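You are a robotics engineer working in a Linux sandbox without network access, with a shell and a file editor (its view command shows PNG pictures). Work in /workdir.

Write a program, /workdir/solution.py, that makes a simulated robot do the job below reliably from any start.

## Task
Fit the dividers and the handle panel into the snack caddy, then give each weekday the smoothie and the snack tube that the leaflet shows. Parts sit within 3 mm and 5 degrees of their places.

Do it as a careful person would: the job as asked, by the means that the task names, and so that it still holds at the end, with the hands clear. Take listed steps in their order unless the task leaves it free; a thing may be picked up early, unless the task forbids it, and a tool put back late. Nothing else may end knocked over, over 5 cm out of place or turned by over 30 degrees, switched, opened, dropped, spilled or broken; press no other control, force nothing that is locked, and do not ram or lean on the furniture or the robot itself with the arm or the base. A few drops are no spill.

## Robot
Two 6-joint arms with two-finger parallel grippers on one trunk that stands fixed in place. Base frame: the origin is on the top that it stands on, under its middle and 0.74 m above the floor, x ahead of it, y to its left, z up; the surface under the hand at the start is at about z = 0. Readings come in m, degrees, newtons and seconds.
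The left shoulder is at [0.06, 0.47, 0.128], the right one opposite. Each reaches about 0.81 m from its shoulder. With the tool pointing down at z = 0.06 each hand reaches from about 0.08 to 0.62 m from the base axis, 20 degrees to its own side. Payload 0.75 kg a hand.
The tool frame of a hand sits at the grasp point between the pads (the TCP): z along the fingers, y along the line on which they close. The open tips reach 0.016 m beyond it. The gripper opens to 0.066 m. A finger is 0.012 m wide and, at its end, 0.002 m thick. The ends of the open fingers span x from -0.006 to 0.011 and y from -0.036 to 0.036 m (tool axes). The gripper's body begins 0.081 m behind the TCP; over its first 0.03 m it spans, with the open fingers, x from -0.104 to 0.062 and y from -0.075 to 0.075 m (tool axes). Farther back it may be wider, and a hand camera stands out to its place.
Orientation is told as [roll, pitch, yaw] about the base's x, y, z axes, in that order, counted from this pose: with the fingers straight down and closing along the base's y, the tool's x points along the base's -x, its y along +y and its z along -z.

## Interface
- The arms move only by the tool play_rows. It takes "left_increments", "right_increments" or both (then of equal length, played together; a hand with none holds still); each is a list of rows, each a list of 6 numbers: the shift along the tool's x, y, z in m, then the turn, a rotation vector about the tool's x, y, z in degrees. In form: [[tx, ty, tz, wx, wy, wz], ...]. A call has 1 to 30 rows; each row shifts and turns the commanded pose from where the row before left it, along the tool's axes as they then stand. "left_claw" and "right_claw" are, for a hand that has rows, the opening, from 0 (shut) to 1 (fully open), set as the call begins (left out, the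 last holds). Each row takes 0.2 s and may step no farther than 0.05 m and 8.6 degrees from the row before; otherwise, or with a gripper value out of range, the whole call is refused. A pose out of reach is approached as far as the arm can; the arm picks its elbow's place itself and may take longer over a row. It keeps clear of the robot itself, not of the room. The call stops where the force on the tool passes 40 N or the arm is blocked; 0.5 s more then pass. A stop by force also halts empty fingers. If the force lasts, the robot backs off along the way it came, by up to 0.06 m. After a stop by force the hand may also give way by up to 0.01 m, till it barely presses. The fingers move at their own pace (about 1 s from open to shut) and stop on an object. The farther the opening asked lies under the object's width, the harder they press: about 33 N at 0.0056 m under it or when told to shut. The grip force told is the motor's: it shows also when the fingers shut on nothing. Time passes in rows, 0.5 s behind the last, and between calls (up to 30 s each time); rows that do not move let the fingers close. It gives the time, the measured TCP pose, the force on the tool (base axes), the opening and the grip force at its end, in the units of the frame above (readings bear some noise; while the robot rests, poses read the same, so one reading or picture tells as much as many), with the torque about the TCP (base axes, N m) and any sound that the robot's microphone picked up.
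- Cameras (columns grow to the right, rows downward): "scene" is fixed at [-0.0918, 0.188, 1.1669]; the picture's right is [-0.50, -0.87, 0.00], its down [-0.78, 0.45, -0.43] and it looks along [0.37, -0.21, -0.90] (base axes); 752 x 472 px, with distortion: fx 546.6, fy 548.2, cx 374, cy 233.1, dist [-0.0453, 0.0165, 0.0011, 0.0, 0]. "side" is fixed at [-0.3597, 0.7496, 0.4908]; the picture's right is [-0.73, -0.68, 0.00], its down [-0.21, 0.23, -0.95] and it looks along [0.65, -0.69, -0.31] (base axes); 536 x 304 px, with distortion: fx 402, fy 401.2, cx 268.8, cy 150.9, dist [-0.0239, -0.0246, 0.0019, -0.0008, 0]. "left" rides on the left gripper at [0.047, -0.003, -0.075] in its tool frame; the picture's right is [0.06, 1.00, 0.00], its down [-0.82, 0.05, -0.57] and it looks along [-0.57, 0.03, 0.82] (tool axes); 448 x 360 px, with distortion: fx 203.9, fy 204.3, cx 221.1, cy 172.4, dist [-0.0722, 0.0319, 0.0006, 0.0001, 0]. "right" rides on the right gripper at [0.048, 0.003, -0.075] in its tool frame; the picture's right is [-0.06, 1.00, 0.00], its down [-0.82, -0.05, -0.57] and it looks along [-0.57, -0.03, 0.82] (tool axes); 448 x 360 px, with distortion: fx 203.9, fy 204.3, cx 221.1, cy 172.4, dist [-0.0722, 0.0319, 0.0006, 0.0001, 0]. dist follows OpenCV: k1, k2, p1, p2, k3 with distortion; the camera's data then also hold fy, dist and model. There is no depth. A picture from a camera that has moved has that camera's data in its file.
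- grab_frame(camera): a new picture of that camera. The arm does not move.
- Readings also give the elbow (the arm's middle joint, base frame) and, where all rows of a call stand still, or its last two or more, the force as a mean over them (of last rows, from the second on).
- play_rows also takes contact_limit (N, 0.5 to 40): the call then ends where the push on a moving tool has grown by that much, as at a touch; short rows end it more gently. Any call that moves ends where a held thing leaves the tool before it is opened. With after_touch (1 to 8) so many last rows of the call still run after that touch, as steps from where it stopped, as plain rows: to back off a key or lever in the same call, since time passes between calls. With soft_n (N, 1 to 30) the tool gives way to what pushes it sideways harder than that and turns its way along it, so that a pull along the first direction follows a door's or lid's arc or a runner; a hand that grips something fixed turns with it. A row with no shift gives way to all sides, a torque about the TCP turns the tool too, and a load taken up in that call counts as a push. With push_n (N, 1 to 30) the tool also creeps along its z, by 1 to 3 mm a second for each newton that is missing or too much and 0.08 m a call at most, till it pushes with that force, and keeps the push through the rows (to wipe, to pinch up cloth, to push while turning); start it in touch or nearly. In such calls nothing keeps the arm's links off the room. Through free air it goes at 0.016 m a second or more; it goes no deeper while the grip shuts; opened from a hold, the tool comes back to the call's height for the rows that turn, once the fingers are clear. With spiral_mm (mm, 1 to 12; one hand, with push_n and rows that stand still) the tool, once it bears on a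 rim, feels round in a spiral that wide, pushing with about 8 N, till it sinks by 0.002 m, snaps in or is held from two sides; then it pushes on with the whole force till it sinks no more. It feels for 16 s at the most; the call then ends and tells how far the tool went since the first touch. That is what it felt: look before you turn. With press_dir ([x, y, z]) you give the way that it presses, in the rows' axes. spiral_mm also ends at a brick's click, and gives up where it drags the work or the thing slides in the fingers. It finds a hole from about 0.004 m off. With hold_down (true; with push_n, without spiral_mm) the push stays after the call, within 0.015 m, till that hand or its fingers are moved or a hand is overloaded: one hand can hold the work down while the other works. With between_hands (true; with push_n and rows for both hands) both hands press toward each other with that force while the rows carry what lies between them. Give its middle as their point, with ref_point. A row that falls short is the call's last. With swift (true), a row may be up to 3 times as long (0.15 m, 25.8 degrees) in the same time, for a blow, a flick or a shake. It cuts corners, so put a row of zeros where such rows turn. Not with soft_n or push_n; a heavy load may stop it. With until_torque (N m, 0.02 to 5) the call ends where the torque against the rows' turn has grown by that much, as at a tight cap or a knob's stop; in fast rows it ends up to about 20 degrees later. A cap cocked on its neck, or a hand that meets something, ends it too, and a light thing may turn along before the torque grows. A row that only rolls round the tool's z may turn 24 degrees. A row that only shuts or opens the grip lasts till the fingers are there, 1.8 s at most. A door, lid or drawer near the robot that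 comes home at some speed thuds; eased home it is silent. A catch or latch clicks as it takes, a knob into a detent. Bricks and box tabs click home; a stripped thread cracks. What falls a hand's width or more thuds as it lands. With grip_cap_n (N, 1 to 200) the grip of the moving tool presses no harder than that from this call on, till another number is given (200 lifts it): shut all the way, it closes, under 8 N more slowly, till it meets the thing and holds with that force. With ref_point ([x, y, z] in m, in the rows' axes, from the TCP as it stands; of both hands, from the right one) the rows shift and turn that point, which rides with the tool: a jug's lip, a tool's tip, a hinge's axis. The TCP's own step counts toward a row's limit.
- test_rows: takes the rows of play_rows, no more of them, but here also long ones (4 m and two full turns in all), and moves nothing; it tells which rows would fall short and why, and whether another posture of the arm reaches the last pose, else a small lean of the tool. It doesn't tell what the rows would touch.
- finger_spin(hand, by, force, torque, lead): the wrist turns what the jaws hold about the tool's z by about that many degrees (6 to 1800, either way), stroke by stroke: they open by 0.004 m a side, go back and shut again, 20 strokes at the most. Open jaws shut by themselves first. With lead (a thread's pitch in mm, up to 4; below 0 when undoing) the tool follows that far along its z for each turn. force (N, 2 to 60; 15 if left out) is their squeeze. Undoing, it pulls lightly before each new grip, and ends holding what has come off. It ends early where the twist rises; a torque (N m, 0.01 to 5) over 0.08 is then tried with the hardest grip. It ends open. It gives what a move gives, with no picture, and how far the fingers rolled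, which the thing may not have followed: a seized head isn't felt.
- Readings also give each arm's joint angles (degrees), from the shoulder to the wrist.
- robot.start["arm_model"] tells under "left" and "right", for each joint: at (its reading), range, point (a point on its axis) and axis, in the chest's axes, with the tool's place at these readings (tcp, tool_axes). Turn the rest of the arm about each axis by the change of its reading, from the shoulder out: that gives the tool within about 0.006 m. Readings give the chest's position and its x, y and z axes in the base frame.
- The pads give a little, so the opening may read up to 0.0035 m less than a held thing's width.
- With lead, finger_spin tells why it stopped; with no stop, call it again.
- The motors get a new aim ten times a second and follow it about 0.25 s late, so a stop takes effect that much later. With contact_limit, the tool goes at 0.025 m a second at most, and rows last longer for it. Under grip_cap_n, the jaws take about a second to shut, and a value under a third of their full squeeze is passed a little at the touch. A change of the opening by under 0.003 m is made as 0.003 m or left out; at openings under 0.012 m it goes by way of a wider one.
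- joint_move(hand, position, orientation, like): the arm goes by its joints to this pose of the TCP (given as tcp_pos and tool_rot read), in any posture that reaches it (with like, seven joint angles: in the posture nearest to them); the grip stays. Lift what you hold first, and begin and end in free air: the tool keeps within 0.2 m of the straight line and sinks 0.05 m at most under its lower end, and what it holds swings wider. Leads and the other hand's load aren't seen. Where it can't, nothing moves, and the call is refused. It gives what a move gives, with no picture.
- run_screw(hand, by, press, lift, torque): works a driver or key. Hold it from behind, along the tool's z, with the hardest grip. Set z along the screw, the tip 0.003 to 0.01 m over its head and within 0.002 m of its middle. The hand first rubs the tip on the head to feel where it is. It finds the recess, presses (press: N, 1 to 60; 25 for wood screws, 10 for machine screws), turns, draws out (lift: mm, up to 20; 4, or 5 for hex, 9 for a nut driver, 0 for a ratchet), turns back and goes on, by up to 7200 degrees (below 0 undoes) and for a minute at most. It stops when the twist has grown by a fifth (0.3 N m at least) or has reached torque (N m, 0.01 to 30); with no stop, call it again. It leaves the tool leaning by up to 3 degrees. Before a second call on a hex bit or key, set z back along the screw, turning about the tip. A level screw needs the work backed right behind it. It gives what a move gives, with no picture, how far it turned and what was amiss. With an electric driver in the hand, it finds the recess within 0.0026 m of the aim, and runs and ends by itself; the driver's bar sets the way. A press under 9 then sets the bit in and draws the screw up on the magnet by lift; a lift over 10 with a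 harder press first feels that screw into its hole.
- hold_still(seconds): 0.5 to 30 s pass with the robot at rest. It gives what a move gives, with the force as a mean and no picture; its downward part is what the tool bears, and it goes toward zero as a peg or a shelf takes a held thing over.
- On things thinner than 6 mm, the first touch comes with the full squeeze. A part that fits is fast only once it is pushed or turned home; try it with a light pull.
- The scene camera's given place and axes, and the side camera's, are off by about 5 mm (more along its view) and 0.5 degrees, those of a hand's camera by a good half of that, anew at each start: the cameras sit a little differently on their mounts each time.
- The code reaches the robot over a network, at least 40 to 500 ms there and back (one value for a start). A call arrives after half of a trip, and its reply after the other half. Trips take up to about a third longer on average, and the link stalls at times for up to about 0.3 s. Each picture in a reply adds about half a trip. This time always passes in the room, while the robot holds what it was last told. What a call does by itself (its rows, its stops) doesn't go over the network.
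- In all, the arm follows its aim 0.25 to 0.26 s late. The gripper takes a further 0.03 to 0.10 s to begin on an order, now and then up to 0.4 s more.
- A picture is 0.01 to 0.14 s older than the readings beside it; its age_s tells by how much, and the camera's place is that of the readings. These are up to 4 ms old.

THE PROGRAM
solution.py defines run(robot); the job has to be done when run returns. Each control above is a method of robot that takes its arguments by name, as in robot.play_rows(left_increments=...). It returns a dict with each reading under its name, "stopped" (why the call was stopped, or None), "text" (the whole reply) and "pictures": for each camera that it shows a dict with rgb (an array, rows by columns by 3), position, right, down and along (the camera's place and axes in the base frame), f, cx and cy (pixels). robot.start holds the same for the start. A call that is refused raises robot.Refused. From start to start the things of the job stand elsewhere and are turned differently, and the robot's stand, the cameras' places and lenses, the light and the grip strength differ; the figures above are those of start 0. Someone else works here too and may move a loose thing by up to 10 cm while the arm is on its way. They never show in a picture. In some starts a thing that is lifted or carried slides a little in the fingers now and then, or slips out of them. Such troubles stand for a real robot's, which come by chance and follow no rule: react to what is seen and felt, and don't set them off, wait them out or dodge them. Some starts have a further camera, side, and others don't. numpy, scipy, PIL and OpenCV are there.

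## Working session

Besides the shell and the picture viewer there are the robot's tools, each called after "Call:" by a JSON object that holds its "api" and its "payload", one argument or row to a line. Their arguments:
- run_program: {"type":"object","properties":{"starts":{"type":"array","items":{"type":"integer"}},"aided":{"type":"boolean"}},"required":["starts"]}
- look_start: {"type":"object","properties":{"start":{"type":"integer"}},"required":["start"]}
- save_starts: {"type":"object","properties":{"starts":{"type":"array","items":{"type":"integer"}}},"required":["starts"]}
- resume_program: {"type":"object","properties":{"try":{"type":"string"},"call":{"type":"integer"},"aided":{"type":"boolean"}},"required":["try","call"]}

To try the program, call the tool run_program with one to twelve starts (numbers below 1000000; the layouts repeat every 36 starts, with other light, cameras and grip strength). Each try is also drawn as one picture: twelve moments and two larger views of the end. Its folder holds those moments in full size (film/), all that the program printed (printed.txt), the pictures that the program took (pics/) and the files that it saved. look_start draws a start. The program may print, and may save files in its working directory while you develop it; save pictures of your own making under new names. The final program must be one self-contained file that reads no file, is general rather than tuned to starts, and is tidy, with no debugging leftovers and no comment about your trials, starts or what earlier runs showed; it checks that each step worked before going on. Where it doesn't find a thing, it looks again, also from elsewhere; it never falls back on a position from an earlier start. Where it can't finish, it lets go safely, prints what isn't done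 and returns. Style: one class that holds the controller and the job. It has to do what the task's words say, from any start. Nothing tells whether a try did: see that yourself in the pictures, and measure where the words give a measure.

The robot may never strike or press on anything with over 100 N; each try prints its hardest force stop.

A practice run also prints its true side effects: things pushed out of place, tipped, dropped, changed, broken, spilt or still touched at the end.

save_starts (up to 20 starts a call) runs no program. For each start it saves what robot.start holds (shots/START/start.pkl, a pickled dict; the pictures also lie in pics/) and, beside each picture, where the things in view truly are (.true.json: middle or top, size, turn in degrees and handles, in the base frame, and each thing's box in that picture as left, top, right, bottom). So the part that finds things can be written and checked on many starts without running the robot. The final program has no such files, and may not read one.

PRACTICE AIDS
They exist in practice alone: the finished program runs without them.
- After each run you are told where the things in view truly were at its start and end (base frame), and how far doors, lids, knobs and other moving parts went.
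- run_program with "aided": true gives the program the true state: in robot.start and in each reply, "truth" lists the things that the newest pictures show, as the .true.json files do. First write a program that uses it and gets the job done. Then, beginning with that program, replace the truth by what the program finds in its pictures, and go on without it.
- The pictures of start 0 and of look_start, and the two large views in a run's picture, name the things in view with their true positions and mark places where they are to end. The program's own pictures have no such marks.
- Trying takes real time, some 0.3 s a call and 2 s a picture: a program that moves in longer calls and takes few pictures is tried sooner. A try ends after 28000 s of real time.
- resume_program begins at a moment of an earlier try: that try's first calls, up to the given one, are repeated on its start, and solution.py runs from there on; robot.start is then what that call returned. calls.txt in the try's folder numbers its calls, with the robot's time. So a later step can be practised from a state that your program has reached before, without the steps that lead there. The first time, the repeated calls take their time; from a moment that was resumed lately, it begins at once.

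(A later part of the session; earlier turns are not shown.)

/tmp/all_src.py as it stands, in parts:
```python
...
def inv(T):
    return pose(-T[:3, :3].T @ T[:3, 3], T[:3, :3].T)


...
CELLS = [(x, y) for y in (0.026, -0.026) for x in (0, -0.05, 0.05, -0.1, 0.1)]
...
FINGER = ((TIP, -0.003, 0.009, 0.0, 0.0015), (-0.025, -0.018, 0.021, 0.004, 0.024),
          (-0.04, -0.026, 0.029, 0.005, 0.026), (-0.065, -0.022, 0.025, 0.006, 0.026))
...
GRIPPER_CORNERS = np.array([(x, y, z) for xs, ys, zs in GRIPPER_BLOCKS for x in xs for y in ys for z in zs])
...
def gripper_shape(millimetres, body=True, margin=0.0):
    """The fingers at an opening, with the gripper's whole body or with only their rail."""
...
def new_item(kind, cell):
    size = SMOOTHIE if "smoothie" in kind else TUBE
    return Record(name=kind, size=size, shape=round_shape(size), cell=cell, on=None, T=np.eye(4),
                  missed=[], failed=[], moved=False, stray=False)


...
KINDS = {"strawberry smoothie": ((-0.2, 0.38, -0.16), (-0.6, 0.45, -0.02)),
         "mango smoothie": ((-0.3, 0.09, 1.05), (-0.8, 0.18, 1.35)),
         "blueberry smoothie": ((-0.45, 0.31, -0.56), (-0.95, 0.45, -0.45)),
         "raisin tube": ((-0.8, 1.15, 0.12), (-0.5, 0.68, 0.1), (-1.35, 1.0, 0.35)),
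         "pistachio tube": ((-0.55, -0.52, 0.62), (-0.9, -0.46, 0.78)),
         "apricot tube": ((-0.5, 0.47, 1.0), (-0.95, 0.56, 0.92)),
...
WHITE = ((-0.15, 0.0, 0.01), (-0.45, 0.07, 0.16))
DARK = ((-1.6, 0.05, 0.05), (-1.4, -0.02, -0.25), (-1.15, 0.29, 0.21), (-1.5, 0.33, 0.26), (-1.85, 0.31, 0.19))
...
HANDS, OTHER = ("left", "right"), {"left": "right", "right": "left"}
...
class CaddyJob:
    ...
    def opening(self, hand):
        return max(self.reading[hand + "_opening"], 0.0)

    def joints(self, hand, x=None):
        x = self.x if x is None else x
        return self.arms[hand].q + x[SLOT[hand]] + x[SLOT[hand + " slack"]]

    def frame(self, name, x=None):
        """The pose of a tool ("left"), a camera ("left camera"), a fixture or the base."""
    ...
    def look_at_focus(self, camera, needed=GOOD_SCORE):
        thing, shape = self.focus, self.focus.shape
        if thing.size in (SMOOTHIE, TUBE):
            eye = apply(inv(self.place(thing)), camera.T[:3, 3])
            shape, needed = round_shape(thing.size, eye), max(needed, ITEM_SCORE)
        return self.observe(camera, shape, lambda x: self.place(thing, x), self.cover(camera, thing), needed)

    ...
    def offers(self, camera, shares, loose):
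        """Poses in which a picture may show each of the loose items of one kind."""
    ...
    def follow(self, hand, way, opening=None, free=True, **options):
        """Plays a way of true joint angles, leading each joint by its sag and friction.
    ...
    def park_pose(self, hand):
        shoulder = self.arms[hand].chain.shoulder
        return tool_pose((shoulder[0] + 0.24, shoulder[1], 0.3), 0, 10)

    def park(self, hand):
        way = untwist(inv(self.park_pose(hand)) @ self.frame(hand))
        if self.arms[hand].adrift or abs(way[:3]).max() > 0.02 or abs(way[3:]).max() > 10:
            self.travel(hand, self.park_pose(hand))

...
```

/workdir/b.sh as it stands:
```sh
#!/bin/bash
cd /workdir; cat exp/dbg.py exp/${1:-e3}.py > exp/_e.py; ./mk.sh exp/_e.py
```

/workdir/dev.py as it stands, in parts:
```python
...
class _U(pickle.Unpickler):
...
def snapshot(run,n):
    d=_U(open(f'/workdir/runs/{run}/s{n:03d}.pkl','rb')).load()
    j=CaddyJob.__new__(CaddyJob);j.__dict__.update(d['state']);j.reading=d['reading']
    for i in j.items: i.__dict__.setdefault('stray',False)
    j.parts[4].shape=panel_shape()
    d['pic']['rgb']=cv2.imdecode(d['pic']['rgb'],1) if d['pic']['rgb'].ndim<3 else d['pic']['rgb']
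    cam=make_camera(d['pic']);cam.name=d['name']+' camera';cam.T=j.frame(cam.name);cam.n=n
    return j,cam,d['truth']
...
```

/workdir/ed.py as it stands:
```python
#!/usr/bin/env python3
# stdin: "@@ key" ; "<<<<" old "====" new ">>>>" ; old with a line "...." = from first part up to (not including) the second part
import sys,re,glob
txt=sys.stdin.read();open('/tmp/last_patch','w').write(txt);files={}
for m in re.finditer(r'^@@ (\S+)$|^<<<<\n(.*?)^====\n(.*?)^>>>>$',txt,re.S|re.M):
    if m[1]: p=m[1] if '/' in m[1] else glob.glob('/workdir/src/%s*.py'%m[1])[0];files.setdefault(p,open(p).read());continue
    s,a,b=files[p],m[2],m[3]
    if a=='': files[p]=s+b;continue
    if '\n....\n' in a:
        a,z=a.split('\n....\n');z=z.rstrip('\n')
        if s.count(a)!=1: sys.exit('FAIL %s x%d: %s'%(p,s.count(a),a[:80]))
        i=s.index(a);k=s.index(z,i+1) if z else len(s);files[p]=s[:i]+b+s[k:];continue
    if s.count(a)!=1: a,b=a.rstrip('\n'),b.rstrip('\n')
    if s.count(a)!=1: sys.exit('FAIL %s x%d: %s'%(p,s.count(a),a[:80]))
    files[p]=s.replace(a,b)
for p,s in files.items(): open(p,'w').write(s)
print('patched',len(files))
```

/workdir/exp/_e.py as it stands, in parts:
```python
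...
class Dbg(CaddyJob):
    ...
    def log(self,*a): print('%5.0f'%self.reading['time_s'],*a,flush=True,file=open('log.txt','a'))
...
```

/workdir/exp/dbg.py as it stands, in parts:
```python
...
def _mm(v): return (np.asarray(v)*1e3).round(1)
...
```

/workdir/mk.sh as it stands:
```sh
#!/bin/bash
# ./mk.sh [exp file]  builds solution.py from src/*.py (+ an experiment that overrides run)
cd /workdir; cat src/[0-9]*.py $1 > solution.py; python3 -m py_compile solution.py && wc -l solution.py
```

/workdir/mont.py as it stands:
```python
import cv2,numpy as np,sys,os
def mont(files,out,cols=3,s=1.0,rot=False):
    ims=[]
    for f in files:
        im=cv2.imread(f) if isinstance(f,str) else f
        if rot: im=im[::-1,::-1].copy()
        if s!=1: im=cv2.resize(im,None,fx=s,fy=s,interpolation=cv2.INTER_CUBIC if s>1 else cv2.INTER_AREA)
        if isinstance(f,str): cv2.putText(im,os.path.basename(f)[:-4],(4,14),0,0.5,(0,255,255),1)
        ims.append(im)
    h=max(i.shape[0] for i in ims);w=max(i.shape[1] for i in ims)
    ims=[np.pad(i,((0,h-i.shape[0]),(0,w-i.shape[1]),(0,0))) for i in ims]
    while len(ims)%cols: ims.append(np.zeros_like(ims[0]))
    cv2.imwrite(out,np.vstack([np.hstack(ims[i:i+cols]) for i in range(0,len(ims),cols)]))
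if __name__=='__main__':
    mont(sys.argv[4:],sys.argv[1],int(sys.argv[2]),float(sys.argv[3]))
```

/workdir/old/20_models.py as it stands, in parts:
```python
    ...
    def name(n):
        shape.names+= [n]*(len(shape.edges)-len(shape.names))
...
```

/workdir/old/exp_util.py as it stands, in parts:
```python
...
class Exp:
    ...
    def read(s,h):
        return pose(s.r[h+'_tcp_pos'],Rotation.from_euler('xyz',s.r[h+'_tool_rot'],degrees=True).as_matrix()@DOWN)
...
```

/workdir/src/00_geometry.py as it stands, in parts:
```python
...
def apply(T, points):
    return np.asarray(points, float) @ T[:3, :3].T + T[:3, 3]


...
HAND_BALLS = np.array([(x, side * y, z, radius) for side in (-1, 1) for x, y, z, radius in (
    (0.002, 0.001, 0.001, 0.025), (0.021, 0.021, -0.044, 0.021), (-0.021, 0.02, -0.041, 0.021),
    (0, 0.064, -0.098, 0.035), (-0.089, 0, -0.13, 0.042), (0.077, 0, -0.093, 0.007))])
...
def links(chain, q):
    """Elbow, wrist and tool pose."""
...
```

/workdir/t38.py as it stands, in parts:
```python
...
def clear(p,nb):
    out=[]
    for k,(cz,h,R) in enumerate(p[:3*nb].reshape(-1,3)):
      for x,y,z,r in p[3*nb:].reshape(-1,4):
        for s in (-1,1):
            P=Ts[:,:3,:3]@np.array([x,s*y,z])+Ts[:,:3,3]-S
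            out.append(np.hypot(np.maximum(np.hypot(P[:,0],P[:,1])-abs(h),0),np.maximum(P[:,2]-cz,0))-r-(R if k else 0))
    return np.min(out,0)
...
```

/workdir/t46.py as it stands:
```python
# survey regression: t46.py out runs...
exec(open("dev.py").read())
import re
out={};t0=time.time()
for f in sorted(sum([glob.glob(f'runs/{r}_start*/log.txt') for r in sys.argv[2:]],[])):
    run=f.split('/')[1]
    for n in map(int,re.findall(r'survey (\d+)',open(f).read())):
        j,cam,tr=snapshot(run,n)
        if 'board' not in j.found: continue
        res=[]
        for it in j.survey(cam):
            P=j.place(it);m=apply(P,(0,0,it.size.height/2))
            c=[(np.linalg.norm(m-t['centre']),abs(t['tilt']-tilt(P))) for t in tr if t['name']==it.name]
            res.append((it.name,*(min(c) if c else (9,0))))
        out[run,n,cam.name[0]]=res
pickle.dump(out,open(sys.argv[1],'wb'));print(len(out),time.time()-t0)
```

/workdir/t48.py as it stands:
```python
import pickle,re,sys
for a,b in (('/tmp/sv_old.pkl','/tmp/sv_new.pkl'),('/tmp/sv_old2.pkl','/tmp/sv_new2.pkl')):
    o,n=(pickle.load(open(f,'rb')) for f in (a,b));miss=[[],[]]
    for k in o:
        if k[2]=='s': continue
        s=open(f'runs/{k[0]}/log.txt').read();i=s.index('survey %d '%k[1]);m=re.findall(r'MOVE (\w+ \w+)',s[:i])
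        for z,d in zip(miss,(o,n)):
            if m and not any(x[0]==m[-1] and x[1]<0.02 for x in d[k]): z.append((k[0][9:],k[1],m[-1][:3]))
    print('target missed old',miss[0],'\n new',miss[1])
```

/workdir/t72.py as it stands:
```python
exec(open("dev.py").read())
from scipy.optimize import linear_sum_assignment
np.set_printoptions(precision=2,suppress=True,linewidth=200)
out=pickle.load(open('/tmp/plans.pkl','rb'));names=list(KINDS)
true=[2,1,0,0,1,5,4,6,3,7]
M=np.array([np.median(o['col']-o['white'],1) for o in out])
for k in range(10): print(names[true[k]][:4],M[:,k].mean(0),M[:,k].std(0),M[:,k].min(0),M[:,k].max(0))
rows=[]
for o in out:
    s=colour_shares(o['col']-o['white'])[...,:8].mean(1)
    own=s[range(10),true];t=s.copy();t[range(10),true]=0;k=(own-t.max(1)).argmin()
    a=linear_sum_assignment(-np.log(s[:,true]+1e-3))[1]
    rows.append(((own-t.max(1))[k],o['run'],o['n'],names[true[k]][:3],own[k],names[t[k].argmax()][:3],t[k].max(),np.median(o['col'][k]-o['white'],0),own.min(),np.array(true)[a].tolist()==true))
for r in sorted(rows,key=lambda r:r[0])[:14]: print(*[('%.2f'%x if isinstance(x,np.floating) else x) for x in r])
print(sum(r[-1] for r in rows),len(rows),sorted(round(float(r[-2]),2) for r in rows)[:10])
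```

```bash
cd /workdir && grep -n "HAND_BALLS\b" -B3 -A4 src/00_geometry.py | head -24; ./ed.py <<'E'
@@ 00
<<<<
from scipy.spatial import ConvexHull, KDTree
====
from scipy.optimize import linear_sum_assignment
from scipy.spatial import ConvexHull, KDTree
>>>>
<<<<
def give(chain, q):
====
def arm_balls(chain, q):
    """Balls (x, y, z, radius) that stand for a forearm and its hand."""
    elbow, wrist, T = links(chain, q)
    return np.r_[np.linspace((*elbow, 0.04), (*wrist, 0.04), 8), np.c_[apply(T, HAND_BALLS[:, :3]), HAND_BALLS[:, 3]]]


def ball_gap(balls, others):
    return (np.linalg.norm(balls[:, None, :3] - others[:, :3], axis=2) - balls[:, 3:] - others[:, 3]).min()


def give(chain, q):
>>>>
E
cat > t74.py <<'E'
exec(open("dev.py").read())
for r in sorted(glob.glob('runs/03[134]_*')):
    G=[];prev=None
    for f in sorted(glob.glob(r+'/s???.pkl')):
        d=_U(open(f,'rb')).load();a=d['state']['arms'];q={h:a[h].q for h in HANDS}
        G.append((ball_gap(*(arm_balls(a[h].chain,q[h]) for h in HANDS)),int(f[-7:-4])))
    print(r[5:],[(round(g*1e3),n) for g,n in sorted(G)[:2]],end='; ')
E
python3 t74.py
```

```text
101-
102-# The robot holds each hand off the arm's foot. Balls (x, y, z, radius) stand for the hand, and posts for the foot.
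103-
104:HAND_BALLS = np.array([(x, side * y, z, radius) for side in (-1, 1) for x, y, z, radius in (
105-    (0.002, 0.001, 0.001, 0.025), (0.021, 0.021, -0.044, 0.021), (-0.021, 0.02, -0.041, 0.021),
106-    (0, 0.064, -0.098, 0.035), (-0.089, 0, -0.13, 0.042), (0.077, 0, -0.093, 0.007))])
107-FOOT_POSTS = np.array([(x, side * y, top, radius) for side in (-1, 1) for x, y, top, radius in (
108-    (0.042, 0.027, 0.054, 0.058), (-0.016, 0.067, 0.068, 0.034), (0, 0, 0.163, 0.009))])
--
172-
173-def foot_gap(chain, T, opening):
174-    """How far a hand at the pose T is from being held off its own foot."""
175:    spread = np.outer(np.sign(HAND_BALLS[:, 1]) * (HAND_BALLS[:, 2] > -0.05), (0, opening / 2, 0))
176:    balls = apply(T, HAND_BALLS[:, :3] + spread) - chain.shoulder * (1, 1, 0)
177-    ways = np.maximum(balls[:, None] - FOOT_POSTS[:, :3], (-1, -1, 0))
178:    return (np.linalg.norm(ways, axis=2) - FOOT_POSTS[:, 3] - HAND_BALLS[:, 3:]).min()
179-
180-
181-def give(chain, q):
182-    """For each joint, how far it sags under the arm's weight and how far its friction lets it trail."""
patched 1
031_start104 [(7, 45), (7, 46)]; 031_start106 [(22, 21), (22, 22)]; 031_start107 [(3, 76), (3, 77)]; 031_start108 [(65, 52), (65, 53)]; 031_start109 [(38, 78), (38, 79)]; 031_start110 [(8, 71), (8, 72)]; 031_start111 [(25, 57), (25, 58)]; 031_start96 [(6, 42), (6, 43)]; 033_start142688 [(24, 74), (24, 75)]; 033_start162086 [(63, 21), (63, 22)]; 033_start304507 [(16, 33), (16, 34)]; 033_start533831 [(10, 74), (10, 75)]; 033_start560688 [(4, 42), (4, 43)]; 033_start588045 [(26, 27), (26, 28)]; 033_start675051 [(37, 18), (37, 19)]; 033_start772261 [(14, 71), (14, 72)]; 033_start78030 [(47, 71), (47, 72)]; 033_start901282 [(54, 42), (54, 43)]; 033_start904589 [(27, 71), (27, 72)];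 033_start949984 [(30, 74), (30, 75)]; 034_start114329 [(-26, 162), (-26, 163)]; 034_start251272 [(56, 35), (56, 36)]; 034_start37039 [(35, 76), (35, 77)]; 034_start451430 [(8, 188), (16, 79)]; 034_start463460 [(2, 45), (2, 46)]; 034_start514113 [(4, 45), (4, 46)]; 034_start579126 [(17, 74), (17, 75)]; 034_start720178 [(20, 49), (20, 50)]; 034_start902843 [(1, 75), (1, 76)]; 034_start934011 [(59, 57), (59, 58)]; 
```

```bash
cd /workdir && cat > t75.py <<'E'
exec(open("dev.py").read())
ims=[]
for r,n in (('031_start104',45),('031_start107',76),('034_start463460',45),('034_start902843',75),('034_start514113',45),('033_start560688',42)):
    j,cam,tr=snapshot(r,n);A,B=(arm_balls(j.arms[h].chain,j.joints(h)) for h in HANDS)
    D=np.linalg.norm(A[:,None,:3]-B[:,:3],axis=2)-A[:,3:]-B[:,3];a,b=np.unravel_index(D.argmin(),D.shape)
    pts=apply(j.frame('right'),[(x,s*(j.opening('right')/2+y),z) for s in(-1,1) for z,x0,x1,y0,y1 in FINGER for x in(x0,x1) for y in(y0,y1)]+GRIPPER_CORNERS.tolist())
    loc=apply(inv(j.frame('left')),pts);g=min((loc@p[:,:3].T+p[:,3]).max(1).min() for p in gripper_shape(10).solids)
    print(r,n,round(D.min()*1e3),a,b,HAND_BALLS[a-8],HAND_BALLS[b-8],'box gap %.0f'%(g*1e3),j.frame('left')[:3,3],j.frame('right')[:3,3])
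    ims.append(cv2.resize(cam.rgb[::-1,::-1,::-1],(448,360)))
cv2.imwrite('v/a.png',np.vstack([np.hstack(ims[i:i+3]) for i in range(0,len(ims),3)]))
E
python3 t75.py; for f in runs/0[123]*/log.txt; do awk -v f=$f '/STEP fill/{exit} /TROUBLE/&&/goal|blocked|force/{print f,$0}' $f; done | cut -c1-170
```

```text
031_start104 45 16 11 14 [ 0.    -0.064 -0.098  0.035] [0.002 0.001 0.001 0.025] box gap 32 [ 0.241 -0.069  0.107] [ 0.131 -0.162  0.221]
031_start107 76 13 11 14 [ 0.    -0.064 -0.098  0.035] [0.002 0.001 0.001 0.025] box gap 31 [ 0.27  -0.036  0.13 ] [ 0.146 -0.125  0.221]
034_start463460 45 10 11 14 [ 0.    -0.064 -0.098  0.035] [0.002 0.001 0.001 0.025] box gap 28 [ 0.239 -0.069  0.106] [ 0.132 -0.158  0.218]
034_start902843 75 11 11 14 [ 0.    -0.064 -0.098  0.035] [0.002 0.001 0.001 0.025] box gap 28 [ 0.268 -0.035  0.129] [ 0.147 -0.124  0.219]
034_start514113 45 14 11 14 [ 0.    -0.064 -0.098  0.035] [0.002 0.001 0.001 0.025] box gap 32 [ 0.253 -0.069  0.107] [ 0.142 -0.159  0.22 ]
033_start560688 42 16 11 14 [ 0.    -0.064 -0.098  0.035] [0.002 0.001 0.001 0.025] box gap 32 [ 0.25  -0.056  0.108] [ 0.139 -0.149  0.22 ]
runs/015_start34/log.txt    65 TROUBLE RuntimeError('the right arm has stopped: stopped in row 3 (right hand): the arm was blocked (hand on the other arm); the commanded 
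runs/015_start7/log.txt   191 TROUBLE RuntimeError('the right arm does not get to its goal')
runs/024_start69/log.txt   506 TROUBLE RuntimeError('the left arm does not get to its goal')
```

View /workdir/v/a.png

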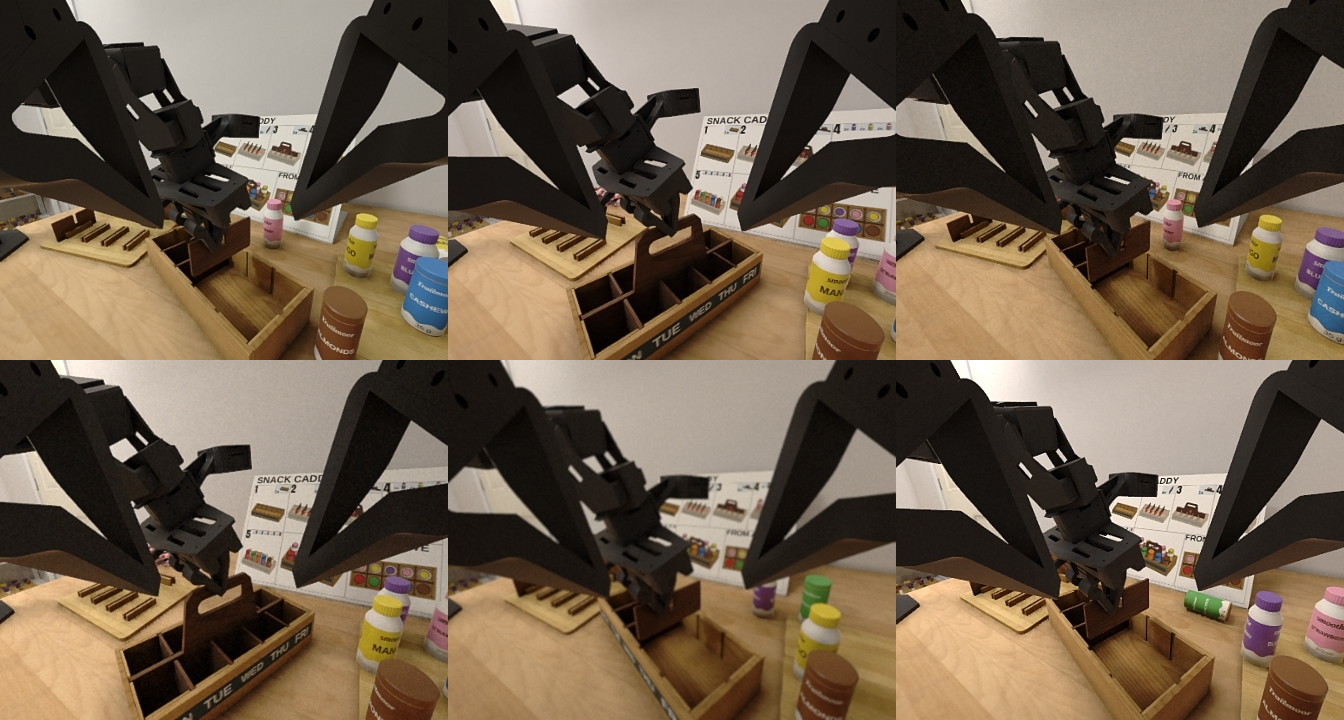

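```bash
cd /workdir && ./ed.py <<'E'
@@ 50
<<<<
    def travel(self, hand, T, opening=None):
        """Up, over everything on the table and down to the tool pose T."""
====
    def travel(self, hand, T, opening=None, making_way=False):
        """Up, over everything on the table and down to the tool pose T; the other arm makes way if need be."""
>>>>
<<<<
            self.follow(hand, up[1:] + swing + ([] if arm.adrift else down[1:]), opening, free=not arm.adrift)
====
            if not making_way and self.meets_other(hand, up + swing + down):
                self.travel(OTHER[hand], self.park_pose(OTHER[hand]), making_way=True)
            self.follow(hand, up[1:] + swing + ([] if arm.adrift else down[1:]), opening, free=not arm.adrift)
>>>>
<<<<
    def way_down(self, hand, T, height):
====
    def meets_other(self, hand, way):
        other = arm_balls(self.arms[OTHER[hand]].chain, self.joints(OTHER[hand]))
        gaps = [ball_gap(arm_balls(self.arms[hand].chain, q), other) for q in way]
        return min(gaps) < min(0, gaps[0] - 0.003)

    def way_down(self, hand, T, height):
>>>>
<<<<
colour_shares(camera.channels - self.white[camera.name])
====
colour_shares(camera.channels, self.white[camera.name])
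>>>>
@@ 70
<<<<
                if count and all(item.on or not item.stray for item in self.items):
                    break
====
                if count and all(item.on or not item.stray for item in self.items):
                    break
            for hand in filter(self.held, HANDS):
                self.park(OTHER[hand])
>>>>
@@ 80
<<<<
        """The kinds that a picture of the leaflet shows for the cells; None unless each day has one of either sort."""
====
        """Shares the snacks out to the cells as a picture of the leaflet shows; None if that is not clear."""
>>>>
<<<<
        shares = colour_shares(colours - self.white[camera.name])[..., :len(KINDS)].mean(1)
....

    def find_snacks(self):
====
        shares = colour_shares(colours, self.white[camera.name]).mean(1)[:, STOCK]
        cells, chosen = linear_sum_assignment(np.log(shares + 0.001), maximize=True)
        kinds = [list(KINDS)[index] for index in STOCK[chosen]]
        mixed = all(("smoothie" in back) != ("smoothie" in front) for back, front in zip(kinds[:5], kinds[5:]))
        return kinds if mixed and np.sort(shares[cells, chosen])[1] > 0.2 else None
>>>>
@@ 30
<<<<
WOOD = ((-0.37
====
STOCK = np.repeat(np.arange(len(KINDS)), (2, 2, 1, 1, 1, 1, 1, 1))
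WOOD = ((-0.37
>>>>
<<<<


def colour_shares(colours):
====
PAPER, TO_CHANNELS = np.float32((5.25, 0.07, 0.1)), np.float32(((1 / 3,) * 3, (1.2, -1.2, 0), (0, 1.2, -1.2))).T


def in_plain_light(colours, white):
    """Colours as they would be in a light in which the given white looks like PAPER, counted from that."""
    rgb, seen, plain = (np.exp(shade @ np.linalg.inv(TO_CHANNELS)) - BLACK for shade in (colours, white, PAPER))
    return np.log(np.maximum(rgb, 0) * plain / seen + BLACK) @ TO_CHANNELS - PAPER


def colour_shares(colours, white):
>>>>
<<<<
        scaled = (colours - np.float32(
====
        scaled = (balanced - np.float32(
>>>>
<<<<
    palette = (*KINDS.values(), WOOD, WHITE, DARK)
====
    balanced, palette = in_plain_light(colours, white), (*KINDS.values(), WOOD, WHITE, DARK)
>>>>
@@ 10
<<<<
CELL = 0.0025
====
CELL, BLACK = 0.0025, 14
>>>>
<<<<
np.log(rgb.astype(np.float32) + 14)
====
np.log(rgb.astype(np.float32) + BLACK)
>>>>
E
grep -n "\bPAPER\b\|\bBLACK\b\|\bSTOCK\b" src/*.py | cut -c1-110; nproc
sed -i 's/colour_shares(o\[.col.\]-o\[.white.\])/colour_shares(o["col"],o["white"])/' t72.py; python3 t72.py | tail -15 | head -5;  python3 t72.py | tail -1
(SRC=old/src_ctx11a python3 t46.py /tmp/sv_old.pkl 034 &  python3 t46.py /tmp/sv_new.pkl 034 & SRC=old/src_ctx11a python3 t46.py /tmp/sv_old2.pkl 033 &  python3 t46.py /tmp/sv_new2.pkl 033 & wait)
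```

```text
patched 5
src/10_vision.py:5:CELL, BLACK = 0.0025, 14
src/10_vision.py:13:    log = np.log(rgb.astype(np.float32) + BLACK)
src/30_scene.py:14:STOCK = np.repeat(np.arange(len(KINDS)), (2, 2, 1, 1, 1, 1, 1, 1))
src/30_scene.py:18:PAPER, TO_CHANNELS = np.float32((5.25, 0.07, 0.1)), np.float32(((1 / 3,) * 3, (1.2, -1.2, 0
src/30_scene.py:22:    """Colours as they would be in a light in which the given white looks like PAPER, count
src/30_scene.py:23:    rgb, seen, plain = (np.exp(shade @ np.linalg.inv(TO_CHANNELS)) - BLACK for shade in (co
src/30_scene.py:24:    return np.log(np.maximum(rgb, 0) * plain / seen + BLACK) @ TO_CHANNELS - PAPER
src/80_job.py:39:        shares = colour_shares(colours, self.white[camera.name]).mean(1)[:, STOCK]
src/80_job.py:41:        kinds = [list(KINDS)[index] for index in STOCK[chosen]]
2
0.19 034_start579126 10 alm 0.40 rai 0.21 [-0.95  0.51  0.19] 0.40 True
0.25 034_start579126 9 alm 0.42 rai 0.17 [-0.96  0.51  0.2 ] 0.42 True
0.28 029_start93 10 alm 0.45 rai 0.16 [-1.02  0.52  0.26] 0.45 True
0.31 029_start93 9 alm 0.45 rai 0.14 [-1.    0.52  0.26] 0.45 True
0.35 026_start102 10 man 0.43 alm 0.08 [-0.55  0.1   0.45] 0.43 True
236 236 [0.4, 0.42, 0.43, 0.45, 0.45, 0.53, 0.53, 0.53, 0.54, 0.54]
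Still running in the background as job /tmp/bash_jobs.1000/3556ae1c872b (pid 8093).
```

```bash
cd /workdir && sleep 300; cat /tmp/bash_jobs.1000/3556ae1c872b/stdout | tail -4; ls -la /tmp/sv_*; ps aux | grep t46 | head
```

```text
199 769.8727462291718
199 773.1006066799164
555 1199.158950328827
555 1199.6684827804565
-rw-r--r-- 1 agent agent 51497 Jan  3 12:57 /tmp/sv_new.pkl
-rw-r--r-- 1 agent agent 36625 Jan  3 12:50 /tmp/sv_new2.pkl
-rw-r--r-- 1 agent agent 46572 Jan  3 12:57 /tmp/sv_old.pkl
-rw-r--r-- 1 agent agent 36455 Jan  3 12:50 /tmp/sv_old2.pkl
agent     8336  0.0  0.0   4320  2628 ?        S    13:01   0:00 grep t46
```

```bash
cd /workdir && python3 - <<'E'
import pickle,numpy as np
for f in ('old','new','old2','new2'):
    o=pickle.load(open('/tmp/sv_%s.pkl'%f,'rb'))
    for c in 'srl':
        r=[(k,x) for k,v in o.items() if k[2]==c for x in v if not('579126' in k[0] and x[0][:3]=='rai')];d=np.array([x[1] for k,x in r])
        bad=[(k[0][9:],k[1],x[0][:3],round(x[1]*1e3),round(x[2])) for k,x in r if x[1]>0.025 or x[2]>20]
        print(f,c,len(r),'median %.1f'%(np.median(d)*1e3),'bad',len(bad),bad[:8])
    print('  ghosts',sum(x[0][:3]=='rai' and x[1]>0.03 for k,v in o.items() if '579126' in k[0] for x in v))
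E
python3 t48.py | sed -E "s/\('579126', [0-9]+, 'rai'\),? ?//g"
```

```text
old s 325 median 4.7 bad 0 []
old r 319 median 5.4 bad 4 [('114329', 101, 'alm', 30, 90), ('114329', 181, 'rai', 31, 0), ('463460', 127, 'cas', 42, 90), ('463460', 178, 'cas', 83, 90)]
old l 28 median 2.8 bad 0 []
  ghosts 12
new s 325 median 4.7 bad 0 []
new r 315 median 5.4 bad 3 [('114329', 101, 'alm', 31, 90), ('463460', 127, 'cas', 44, 90), ('463460', 175, 'cas', 52, 90)]
new l 28 median 2.8 bad 0 []
  ghosts 106
old2 s 276 median 4.9 bad 0 []
old2 r 318 median 4.7 bad 3 [('162086', 134, 'alm', 42, 90), ('560688', 175, 'pis', 15, 179), ('588045', 161, 'alm', 33, 90)]
old2 l 5 median 5.4 bad 0 []
  ghosts 0
new2 s 275 median 4.9 bad 0 []
new2 r 322 median 4.9 bad 4 [('162086', 134, 'alm', 52, 90), ('304507', 142, 'alm', 72, 90), ('560688', 179, 'pis', 28, 53), ('588045', 161, 'alm', 33, 90)]
new2 l 5 median 5.4 bad 0 []
  ghosts 0
target missed old [('114329', 90, 'man'), ('114329', 91, 'man'), ('114329', 107, 'man'), ('114329', 108, 'man'), ('114329', 144, 'rai'), ('114329', 145, 'rai'), ('114329', 148, 'rai'), ('114329', 149, 'rai'), ('114329', 152, 'rai'), ('114329', 153, 'rai'), ('114329', 156, 'rai'), ('114329', 157, 'rai'), ('114329', 160, 'rai'), ('114329', 161, 'rai'), ('114329', 166, 'rai'), ('114329', 167, 'rai'), ('451430', 171, 'man'), ('451430', 172, 'man'), ('451430', 182, 'apr'), ('451430', 183, 'apr'), ('451430', 186, 'apr'), ('451430', 187, 'apr'), ('514113', 109, 'man'), ('514113', 110, 'man'), ('514113', 154, 'rai'), ('514113', 155, 'rai'), ] 
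 new [('114329', 90, 'man'), ('114329', 91, 'man'), ('114329', 107, 'man'), ('114329', 108, 'man'), ('114329', 144, 'rai'), ('114329', 145, 'rai'), ('114329', 148, 'rai'), ('114329', 149, 'rai'), ('114329', 152, 'rai'), ('114329', 153, 'rai'), ('114329', 156, 'rai'), ('114329', 157, 'rai'), ('114329', 160, 'rai'), ('114329', 161, 'rai'), ('114329', 166, 'rai'), ('114329', 167, 'rai'), ('451430', 171, 'man'), ('451430', 172, 'man'), ('451430', 182, 'apr'), ('451430', 183, 'apr'), ('451430', 186, 'apr'), ('451430', 187, 'apr'), ('514113', 109, 'man'), ('514113', 110, 'man'), ('514113', 154, 'rai'), ('514113', 155, 'rai'), ]
target missed old [('533831', 171, 'str'), ('533831', 172, 'str'), ('560688', 174, 'pis'), ('560688', 178, 'pis'), ('560688', 179, 'pis'), ('588045', 111, 'str'), ('588045', 112, 'str'), ('675051', 80, 'blu'), ('675051', 81, 'blu'), ('675051', 95, 'str'), ('675051', 96, 'str')] 
 new [('533831', 171, 'str'), ('533831', 172, 'str'), ('560688', 174, 'pis'), ('560688', 178, 'pis'), ('560688', 179, 'pis'), ('588045', 111, 'str'), ('588045', 112, 'str'), ('675051', 80, 'blu'), ('675051', 81, 'blu'), ('675051', 95, 'str'), ('675051', 96, 'str')]
```

```bash
cd /workdir && cat > t76.py <<'E'
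exec(open("dev.py").read())
o=pickle.load(open('/tmp/sv_new.pkl','rb'))
ns=[(k[1],k[2],round(x[1]*1e3)) for k,v in o.items() if '579126' in k[0] for x in v if x[0][:3]=='rai' and x[1]>0.03]
print(ns[:8],{c:sum(n[1]==c for n in ns) for c in 'srl'})
for n,c,d in ns[::18]:
    j,cam,tr=snapshot('034_start579126',n);loose=[i for i in j.items if i.name[:3]=='rai' and i.on!='caddy']
    sh=colour_shares(cam.channels,j.white[cam.name])
    print(n,c,[((o.T[:2,3]*1e3).round(),round(float(o.worth),2)) for o in sorted(j.offers(cam,sh,loose),key=lambda o:-o.worth)[:3]],
      'alm',[((o.T[:2,3]*1e3).round(),round(float(o.worth),2)) for o in sorted(j.offers(cam,sh,[new_item('almond tube',CELLS[9])]),key=lambda o:-o.worth)[:2]])
E
python3 t76.py; sed -n '/^def sighting/,$p' src/30_scene.py
```

```text
[(13, 's', 756), (78, 's', 756), (104, 's', 757), (168, 's', 456), (185, 's', 533), (189, 's', 533), (192, 's', 542), (197, 's', 543)] {'s': 100, 'r': 0, 'l': 6}
13 s [(array([ 138., -307.]), 1.46), (array([ 138., -307.]), 1.44), (array([ 138., -307.]), 1.31)] alm [(array([ 259., -252.]), 1.33), (array([ 690., -370.]), 0.87)]
232 s [(array([643., 405.]), 0.84), (array([569., 319.]), 0.73), (array([530., 282.]), 0.68)] alm [(array([ 702., -373.]), 0.83), (array([ 624., -339.]), 0.77)]
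273 s [(array([537., 362.]), 0.84), (array([648., 408.]), 0.81), (array([531., 282.]), 0.69)] alm [(array([ 256., -251.]), 1.34), (array([ 701., -373.]), 0.92)]
310 s [(array([644., 406.]), 0.82), (array([570., 318.]), 0.73), (array([531., 282.]), 0.69)] alm [(array([ 256., -251.]), 1.36), (array([ 702., -371.]), 0.87)]
348 s [(array([645., 409.]), 0.81), (array([570., 319.]), 0.75), (array([531., 283.]), 0.7)] alm [(array([ 256., -251.]), 1.35), (array([ 690., -369.]), 0.98)]
392 s [(array([645., 406.]), 0.82), (array([570., 319.]), 0.73), (array([531., 282.]), 0.69)] alm [(array([ 256., -251.]), 1.37), (array([ 689., -368.]), 0.89)]
def sighting(paint, share, T, resting):
    """Lays an item's outline on a picture, starting from the pose T at which that share of its colour is seen."""
    camera, size, middle = paint.camera, paint.size, apply(T, (0, 0, paint.size.height / 2))

    def moved(v):
        return pose(middle) @ twist(v) @ pose(-middle) @ T

    shape = round_shape(size, apply(inv(T), camera.T[:3, 3]))
    sights = [make_sight(camera, shape, lambda v: inv(camera.T) @ moved(v), paint.cover)]
    if resting:
        fit = refine(sights, (0.004, 0.004, 0.002, 0.01, 0.01, 4))
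    else:
        fit = search(sights, (0.005, 0.005, 0.01, 6, 6, 6))
    outline = fit.score * min(1, fit.support / 15)
    return Record(T=level_pose(size, moved(fit.x)), ray=middle + fit.x[:3] - camera.T[:3, 3], outline=outline,
                  worth=min(share, 0.7) + outline - 0.3 * (not resting))


def clash(a, b):
    """Whether two sightings, each of an item along a ray from the eye, cannot both be true."""
    in_line = np.linalg.norm(np.cross(a.ray, b.ray)) < 0.03 * np.linalg.norm(b.ray)
    return a.item is b.item or np.linalg.norm(a.ray - b.ray) < 0.03 or (in_line and a.item.name == b.item.name)
```

```bash
cd /workdir && for r in runs/034_*; do echo $r; grep -A22 FAKE $r/log.txt | grep -E "FAKE|obs.*e(9[0-9]|10[0-9])|TROUBLE.*[^d]'" | sed -E 's/ +/ /g' | cut -c1-90; done
```

```text
runs/034_start114329
 434 FAKE 0
 436 TROUBLE RuntimeError('the mango smoothie has slipped')
 438 obs 103 right e96 FAILED 0.57/38 [0. 0. 0.] [0. 0. 0.]
 438 obs 103 right e104 FAILED 0.36/44 [0. 0. 0.] [0. 0. 0.]
 438 obs 103 right e104 0.75/82 [-15.2 -0.9 0.7] [-0.5 9.5 0. ]
 443 obs 104 right e104 0.80/90 [-0.1 -0.3 0. ] [-0.2 0.1 -0. ]
runs/034_start251272
 428 FAKE -10
 430 TROUBLE RuntimeError('the strawberry smoothie has slipped')
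 432 obs 105 right e104 FAILED 0.35/37 [0. 0. 0.] [0. 0. 0.]
 432 obs 105 right e96 FAILED 0.55/29 [0. 0. 0.] [0. 0. 0.]
 432 obs 105 right e104 0.74/58 [34.2 0.1 2.6] [ 0. -19.9 0. ]
 438 obs 106 right e104 0.69/57 [ 0.2 -0. 1.2] [-0. -0.2 0. ]
runs/034_start37039
 382 FAKE 10
 383 TROUBLE RuntimeError('the strawberry smoothie has slipped')
 385 obs 101 right e96 FAILED 0.62/35 [0. 0. 0.] [0. 0. 0.]
 385 obs 101 right e104 FAILED 0.55/59 [0. 0. 0.] [0. 0. 0.]
 385 obs 101 right e104 FAILED 0.43/59 [0. 0. 0.] [0. 0. 0.]
 385 obs 101 right e104 0.78/86 [ 0.3 -0.2 -1.8] [-0.1 -0.3 0. ]
 392 obs 102 right e104 0.77/87 [-0.1 -0.2 0.4] [-0.1 -0.1 -0. ]
runs/034_start451430
 390 FAKE 20
 392 TROUBLE RuntimeError('the strawberry smoothie has slipped')
 394 obs 105 right e96 FAILED 0.53/28 [0. 0. 0.] [0. 0. 0.]
 394 obs 105 right e104 FAILED 0.50/60 [0. 0. 0.] [0. 0. 0.]
 394 obs 105 right e104 0.75/95 [-14.2 -0.3 2.1] [-0.2 9.3 0. ]
 398 obs 106 right e104 0.77/97 [-0.1 -0. -0.2] [-0. 0.1 0. ]
runs/034_start463460
 458 FAKE 10
 460 TROUBLE RuntimeError('the mango smoothie has slipped')
 463 obs 105 right e96 FAILED 0.62/38 [0. 0. 0.] [0. 0. 0.]
 463 obs 105 right e104 FAILED 0.63/71 [0. 0. 0.] [0. 0. 0.]
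 463 obs 105 right e104 FAILED 0.57/66 [0. 0. 0.] [0. 0. 0.]
 463 obs 105 right e104 0.77/88 [ 2.4 -0.1 -0.4] [-0.1 -0.6 -0. ]
 470 obs 106 right e104 0.72/83 [ 0.2 -0. 0.5] [-0. -0.3 -0. ]
runs/034_start514113
 444 FAKE 0
 445 TROUBLE RuntimeError('the mango smoothie has slipped')
 447 obs 105 right e96 FAILED 0.56/34 [0. 0. 0.] [0. 0. 0.]
 447 obs 105 right e104 FAILED 0.32/37 [0. 0. 0.] [0. 0. 0.]
 447 obs 105 right e104 FAILED 0.69/73 [0. 0. 0.] [0. 0. 0.]
 447 obs 105 right e104 FAILED 0.69/74 [0. 0. 0.] [0. 0. 0.]
 452 obs 106 right e104 0.69/73 [18.7 -0.2 3. ] [ -0.1 -10.3 0. ]
runs/034_start579126
 436 FAKE 0
 438 TROUBLE RuntimeError('the strawberry smoothie has slipped')
 440 obs 101 right e96 FAILED 0.55/35 [0. 0. 0.] [0. 0. 0.]
 440 obs 101 right e104 FAILED 0.21/29 [0. 0. 0.] [0. 0. 0.]
 440 obs 101 right e104 FAILED 0.63/67 [0. 0. 0.] [0. 0. 0.]
 440 obs 101 right e104 FAILED 0.68/70 [0. 0. 0.] [0. 0. 0.]
 447 obs 102 right e104 0.79/81 [17.1 -0.2 0.3] [ -0.1 -10.2 0. ]
runs/034_start720178
 539 FAKE -10
 541 TROUBLE RuntimeError('the strawberry smoothie has slipped')
 544 obs 107 right e104 FAILED 0.29/31 [0. 0. 0.] [0. 0. 0.]
 544 obs 107 right e96 FAILED 0.55/31 [0. 0. 0.] [0. 0. 0.]
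 544 obs 107 right e104 FAILED 0.54/44 [0. 0. 0.] [0. 0. 0.]
 544 obs 107 right e104 FAILED 0.70/58 [0. 0. 0.] [0. 0. 0.]
 549 obs 108 right e104 0.75/64 [-0.4 0.2 -2.1] [0.1 0.3 0. ]
runs/034_start902843
 416 FAKE 0
 417 TROUBLE RuntimeError('the strawberry smoothie has slipped')
 419 obs 100 right e96 FAILED 0.66/38 [0. 0. 0.] [0. 0. 0.]
 419 obs 100 right e104 FAILED 0.40/48 [0. 0. 0.] [0. 0. 0.]
 419 obs 100 right e104 FAILED 0.69/72 [0. 0. 0.] [0. 0. 0.]
 419 obs 100 right e104 0.73/77 [16.8 0. 1.5] [ 0. -10.2 0. ]
 425 obs 101 right e104 0.79/82 [-0.1 -0.1 -0. ] [-0.1 0.1 -0. ]
runs/034_start934011
 369 FAKE 0
 370 TROUBLE RuntimeError('the mango smoothie has slipped')
 372 obs 99 right e96 FAILED 0.59/35 [0. 0. 0.] [0. 0. 0.]
 372 obs 99 right e104 FAILED 0.42/49 [0. 0. 0.] [0. 0. 0.]
 372 obs 99 right e104 0.76/78 [-15.5 -0.6 3. ] [-0.3 9.5 0. ]
 379 obs 100 right e104 0.80/83 [-0.1 -0.2 0.1] [-0.1 0.1 -0. ]
```

```bash
cd /workdir && ./ed.py <<'E'
@@ 70
<<<<
            if self.look_at_focus(camera, 0.7):
====
            if self.look_at_focus(camera, 0.67):
>>>>
@@ exp/dbg.py
<<<<
    def confirm(self,*a):
====
    def meets_other(self,hand,way):
        r=super().meets_other(hand,way);other=arm_balls(self.arms[OTHER[hand]].chain,self.joints(OTHER[hand]))
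        g=np.array([ball_gap(arm_balls(self.arms[hand].chain,q),other) for q in way])
        if g.min()<0.02: self.log('  armgap',hand,_mm([g[0],g.min(),g[-1]]),r)
        if r: print('%.0f make way %.0f'%(self.reading['time_s'],g.min()*1e3))
        return r
    def confirm(self,*a):
>>>>
E
./b.sh; awk 'length>120' src/*.py
```

```text
patched 2
2461 solution.py
```

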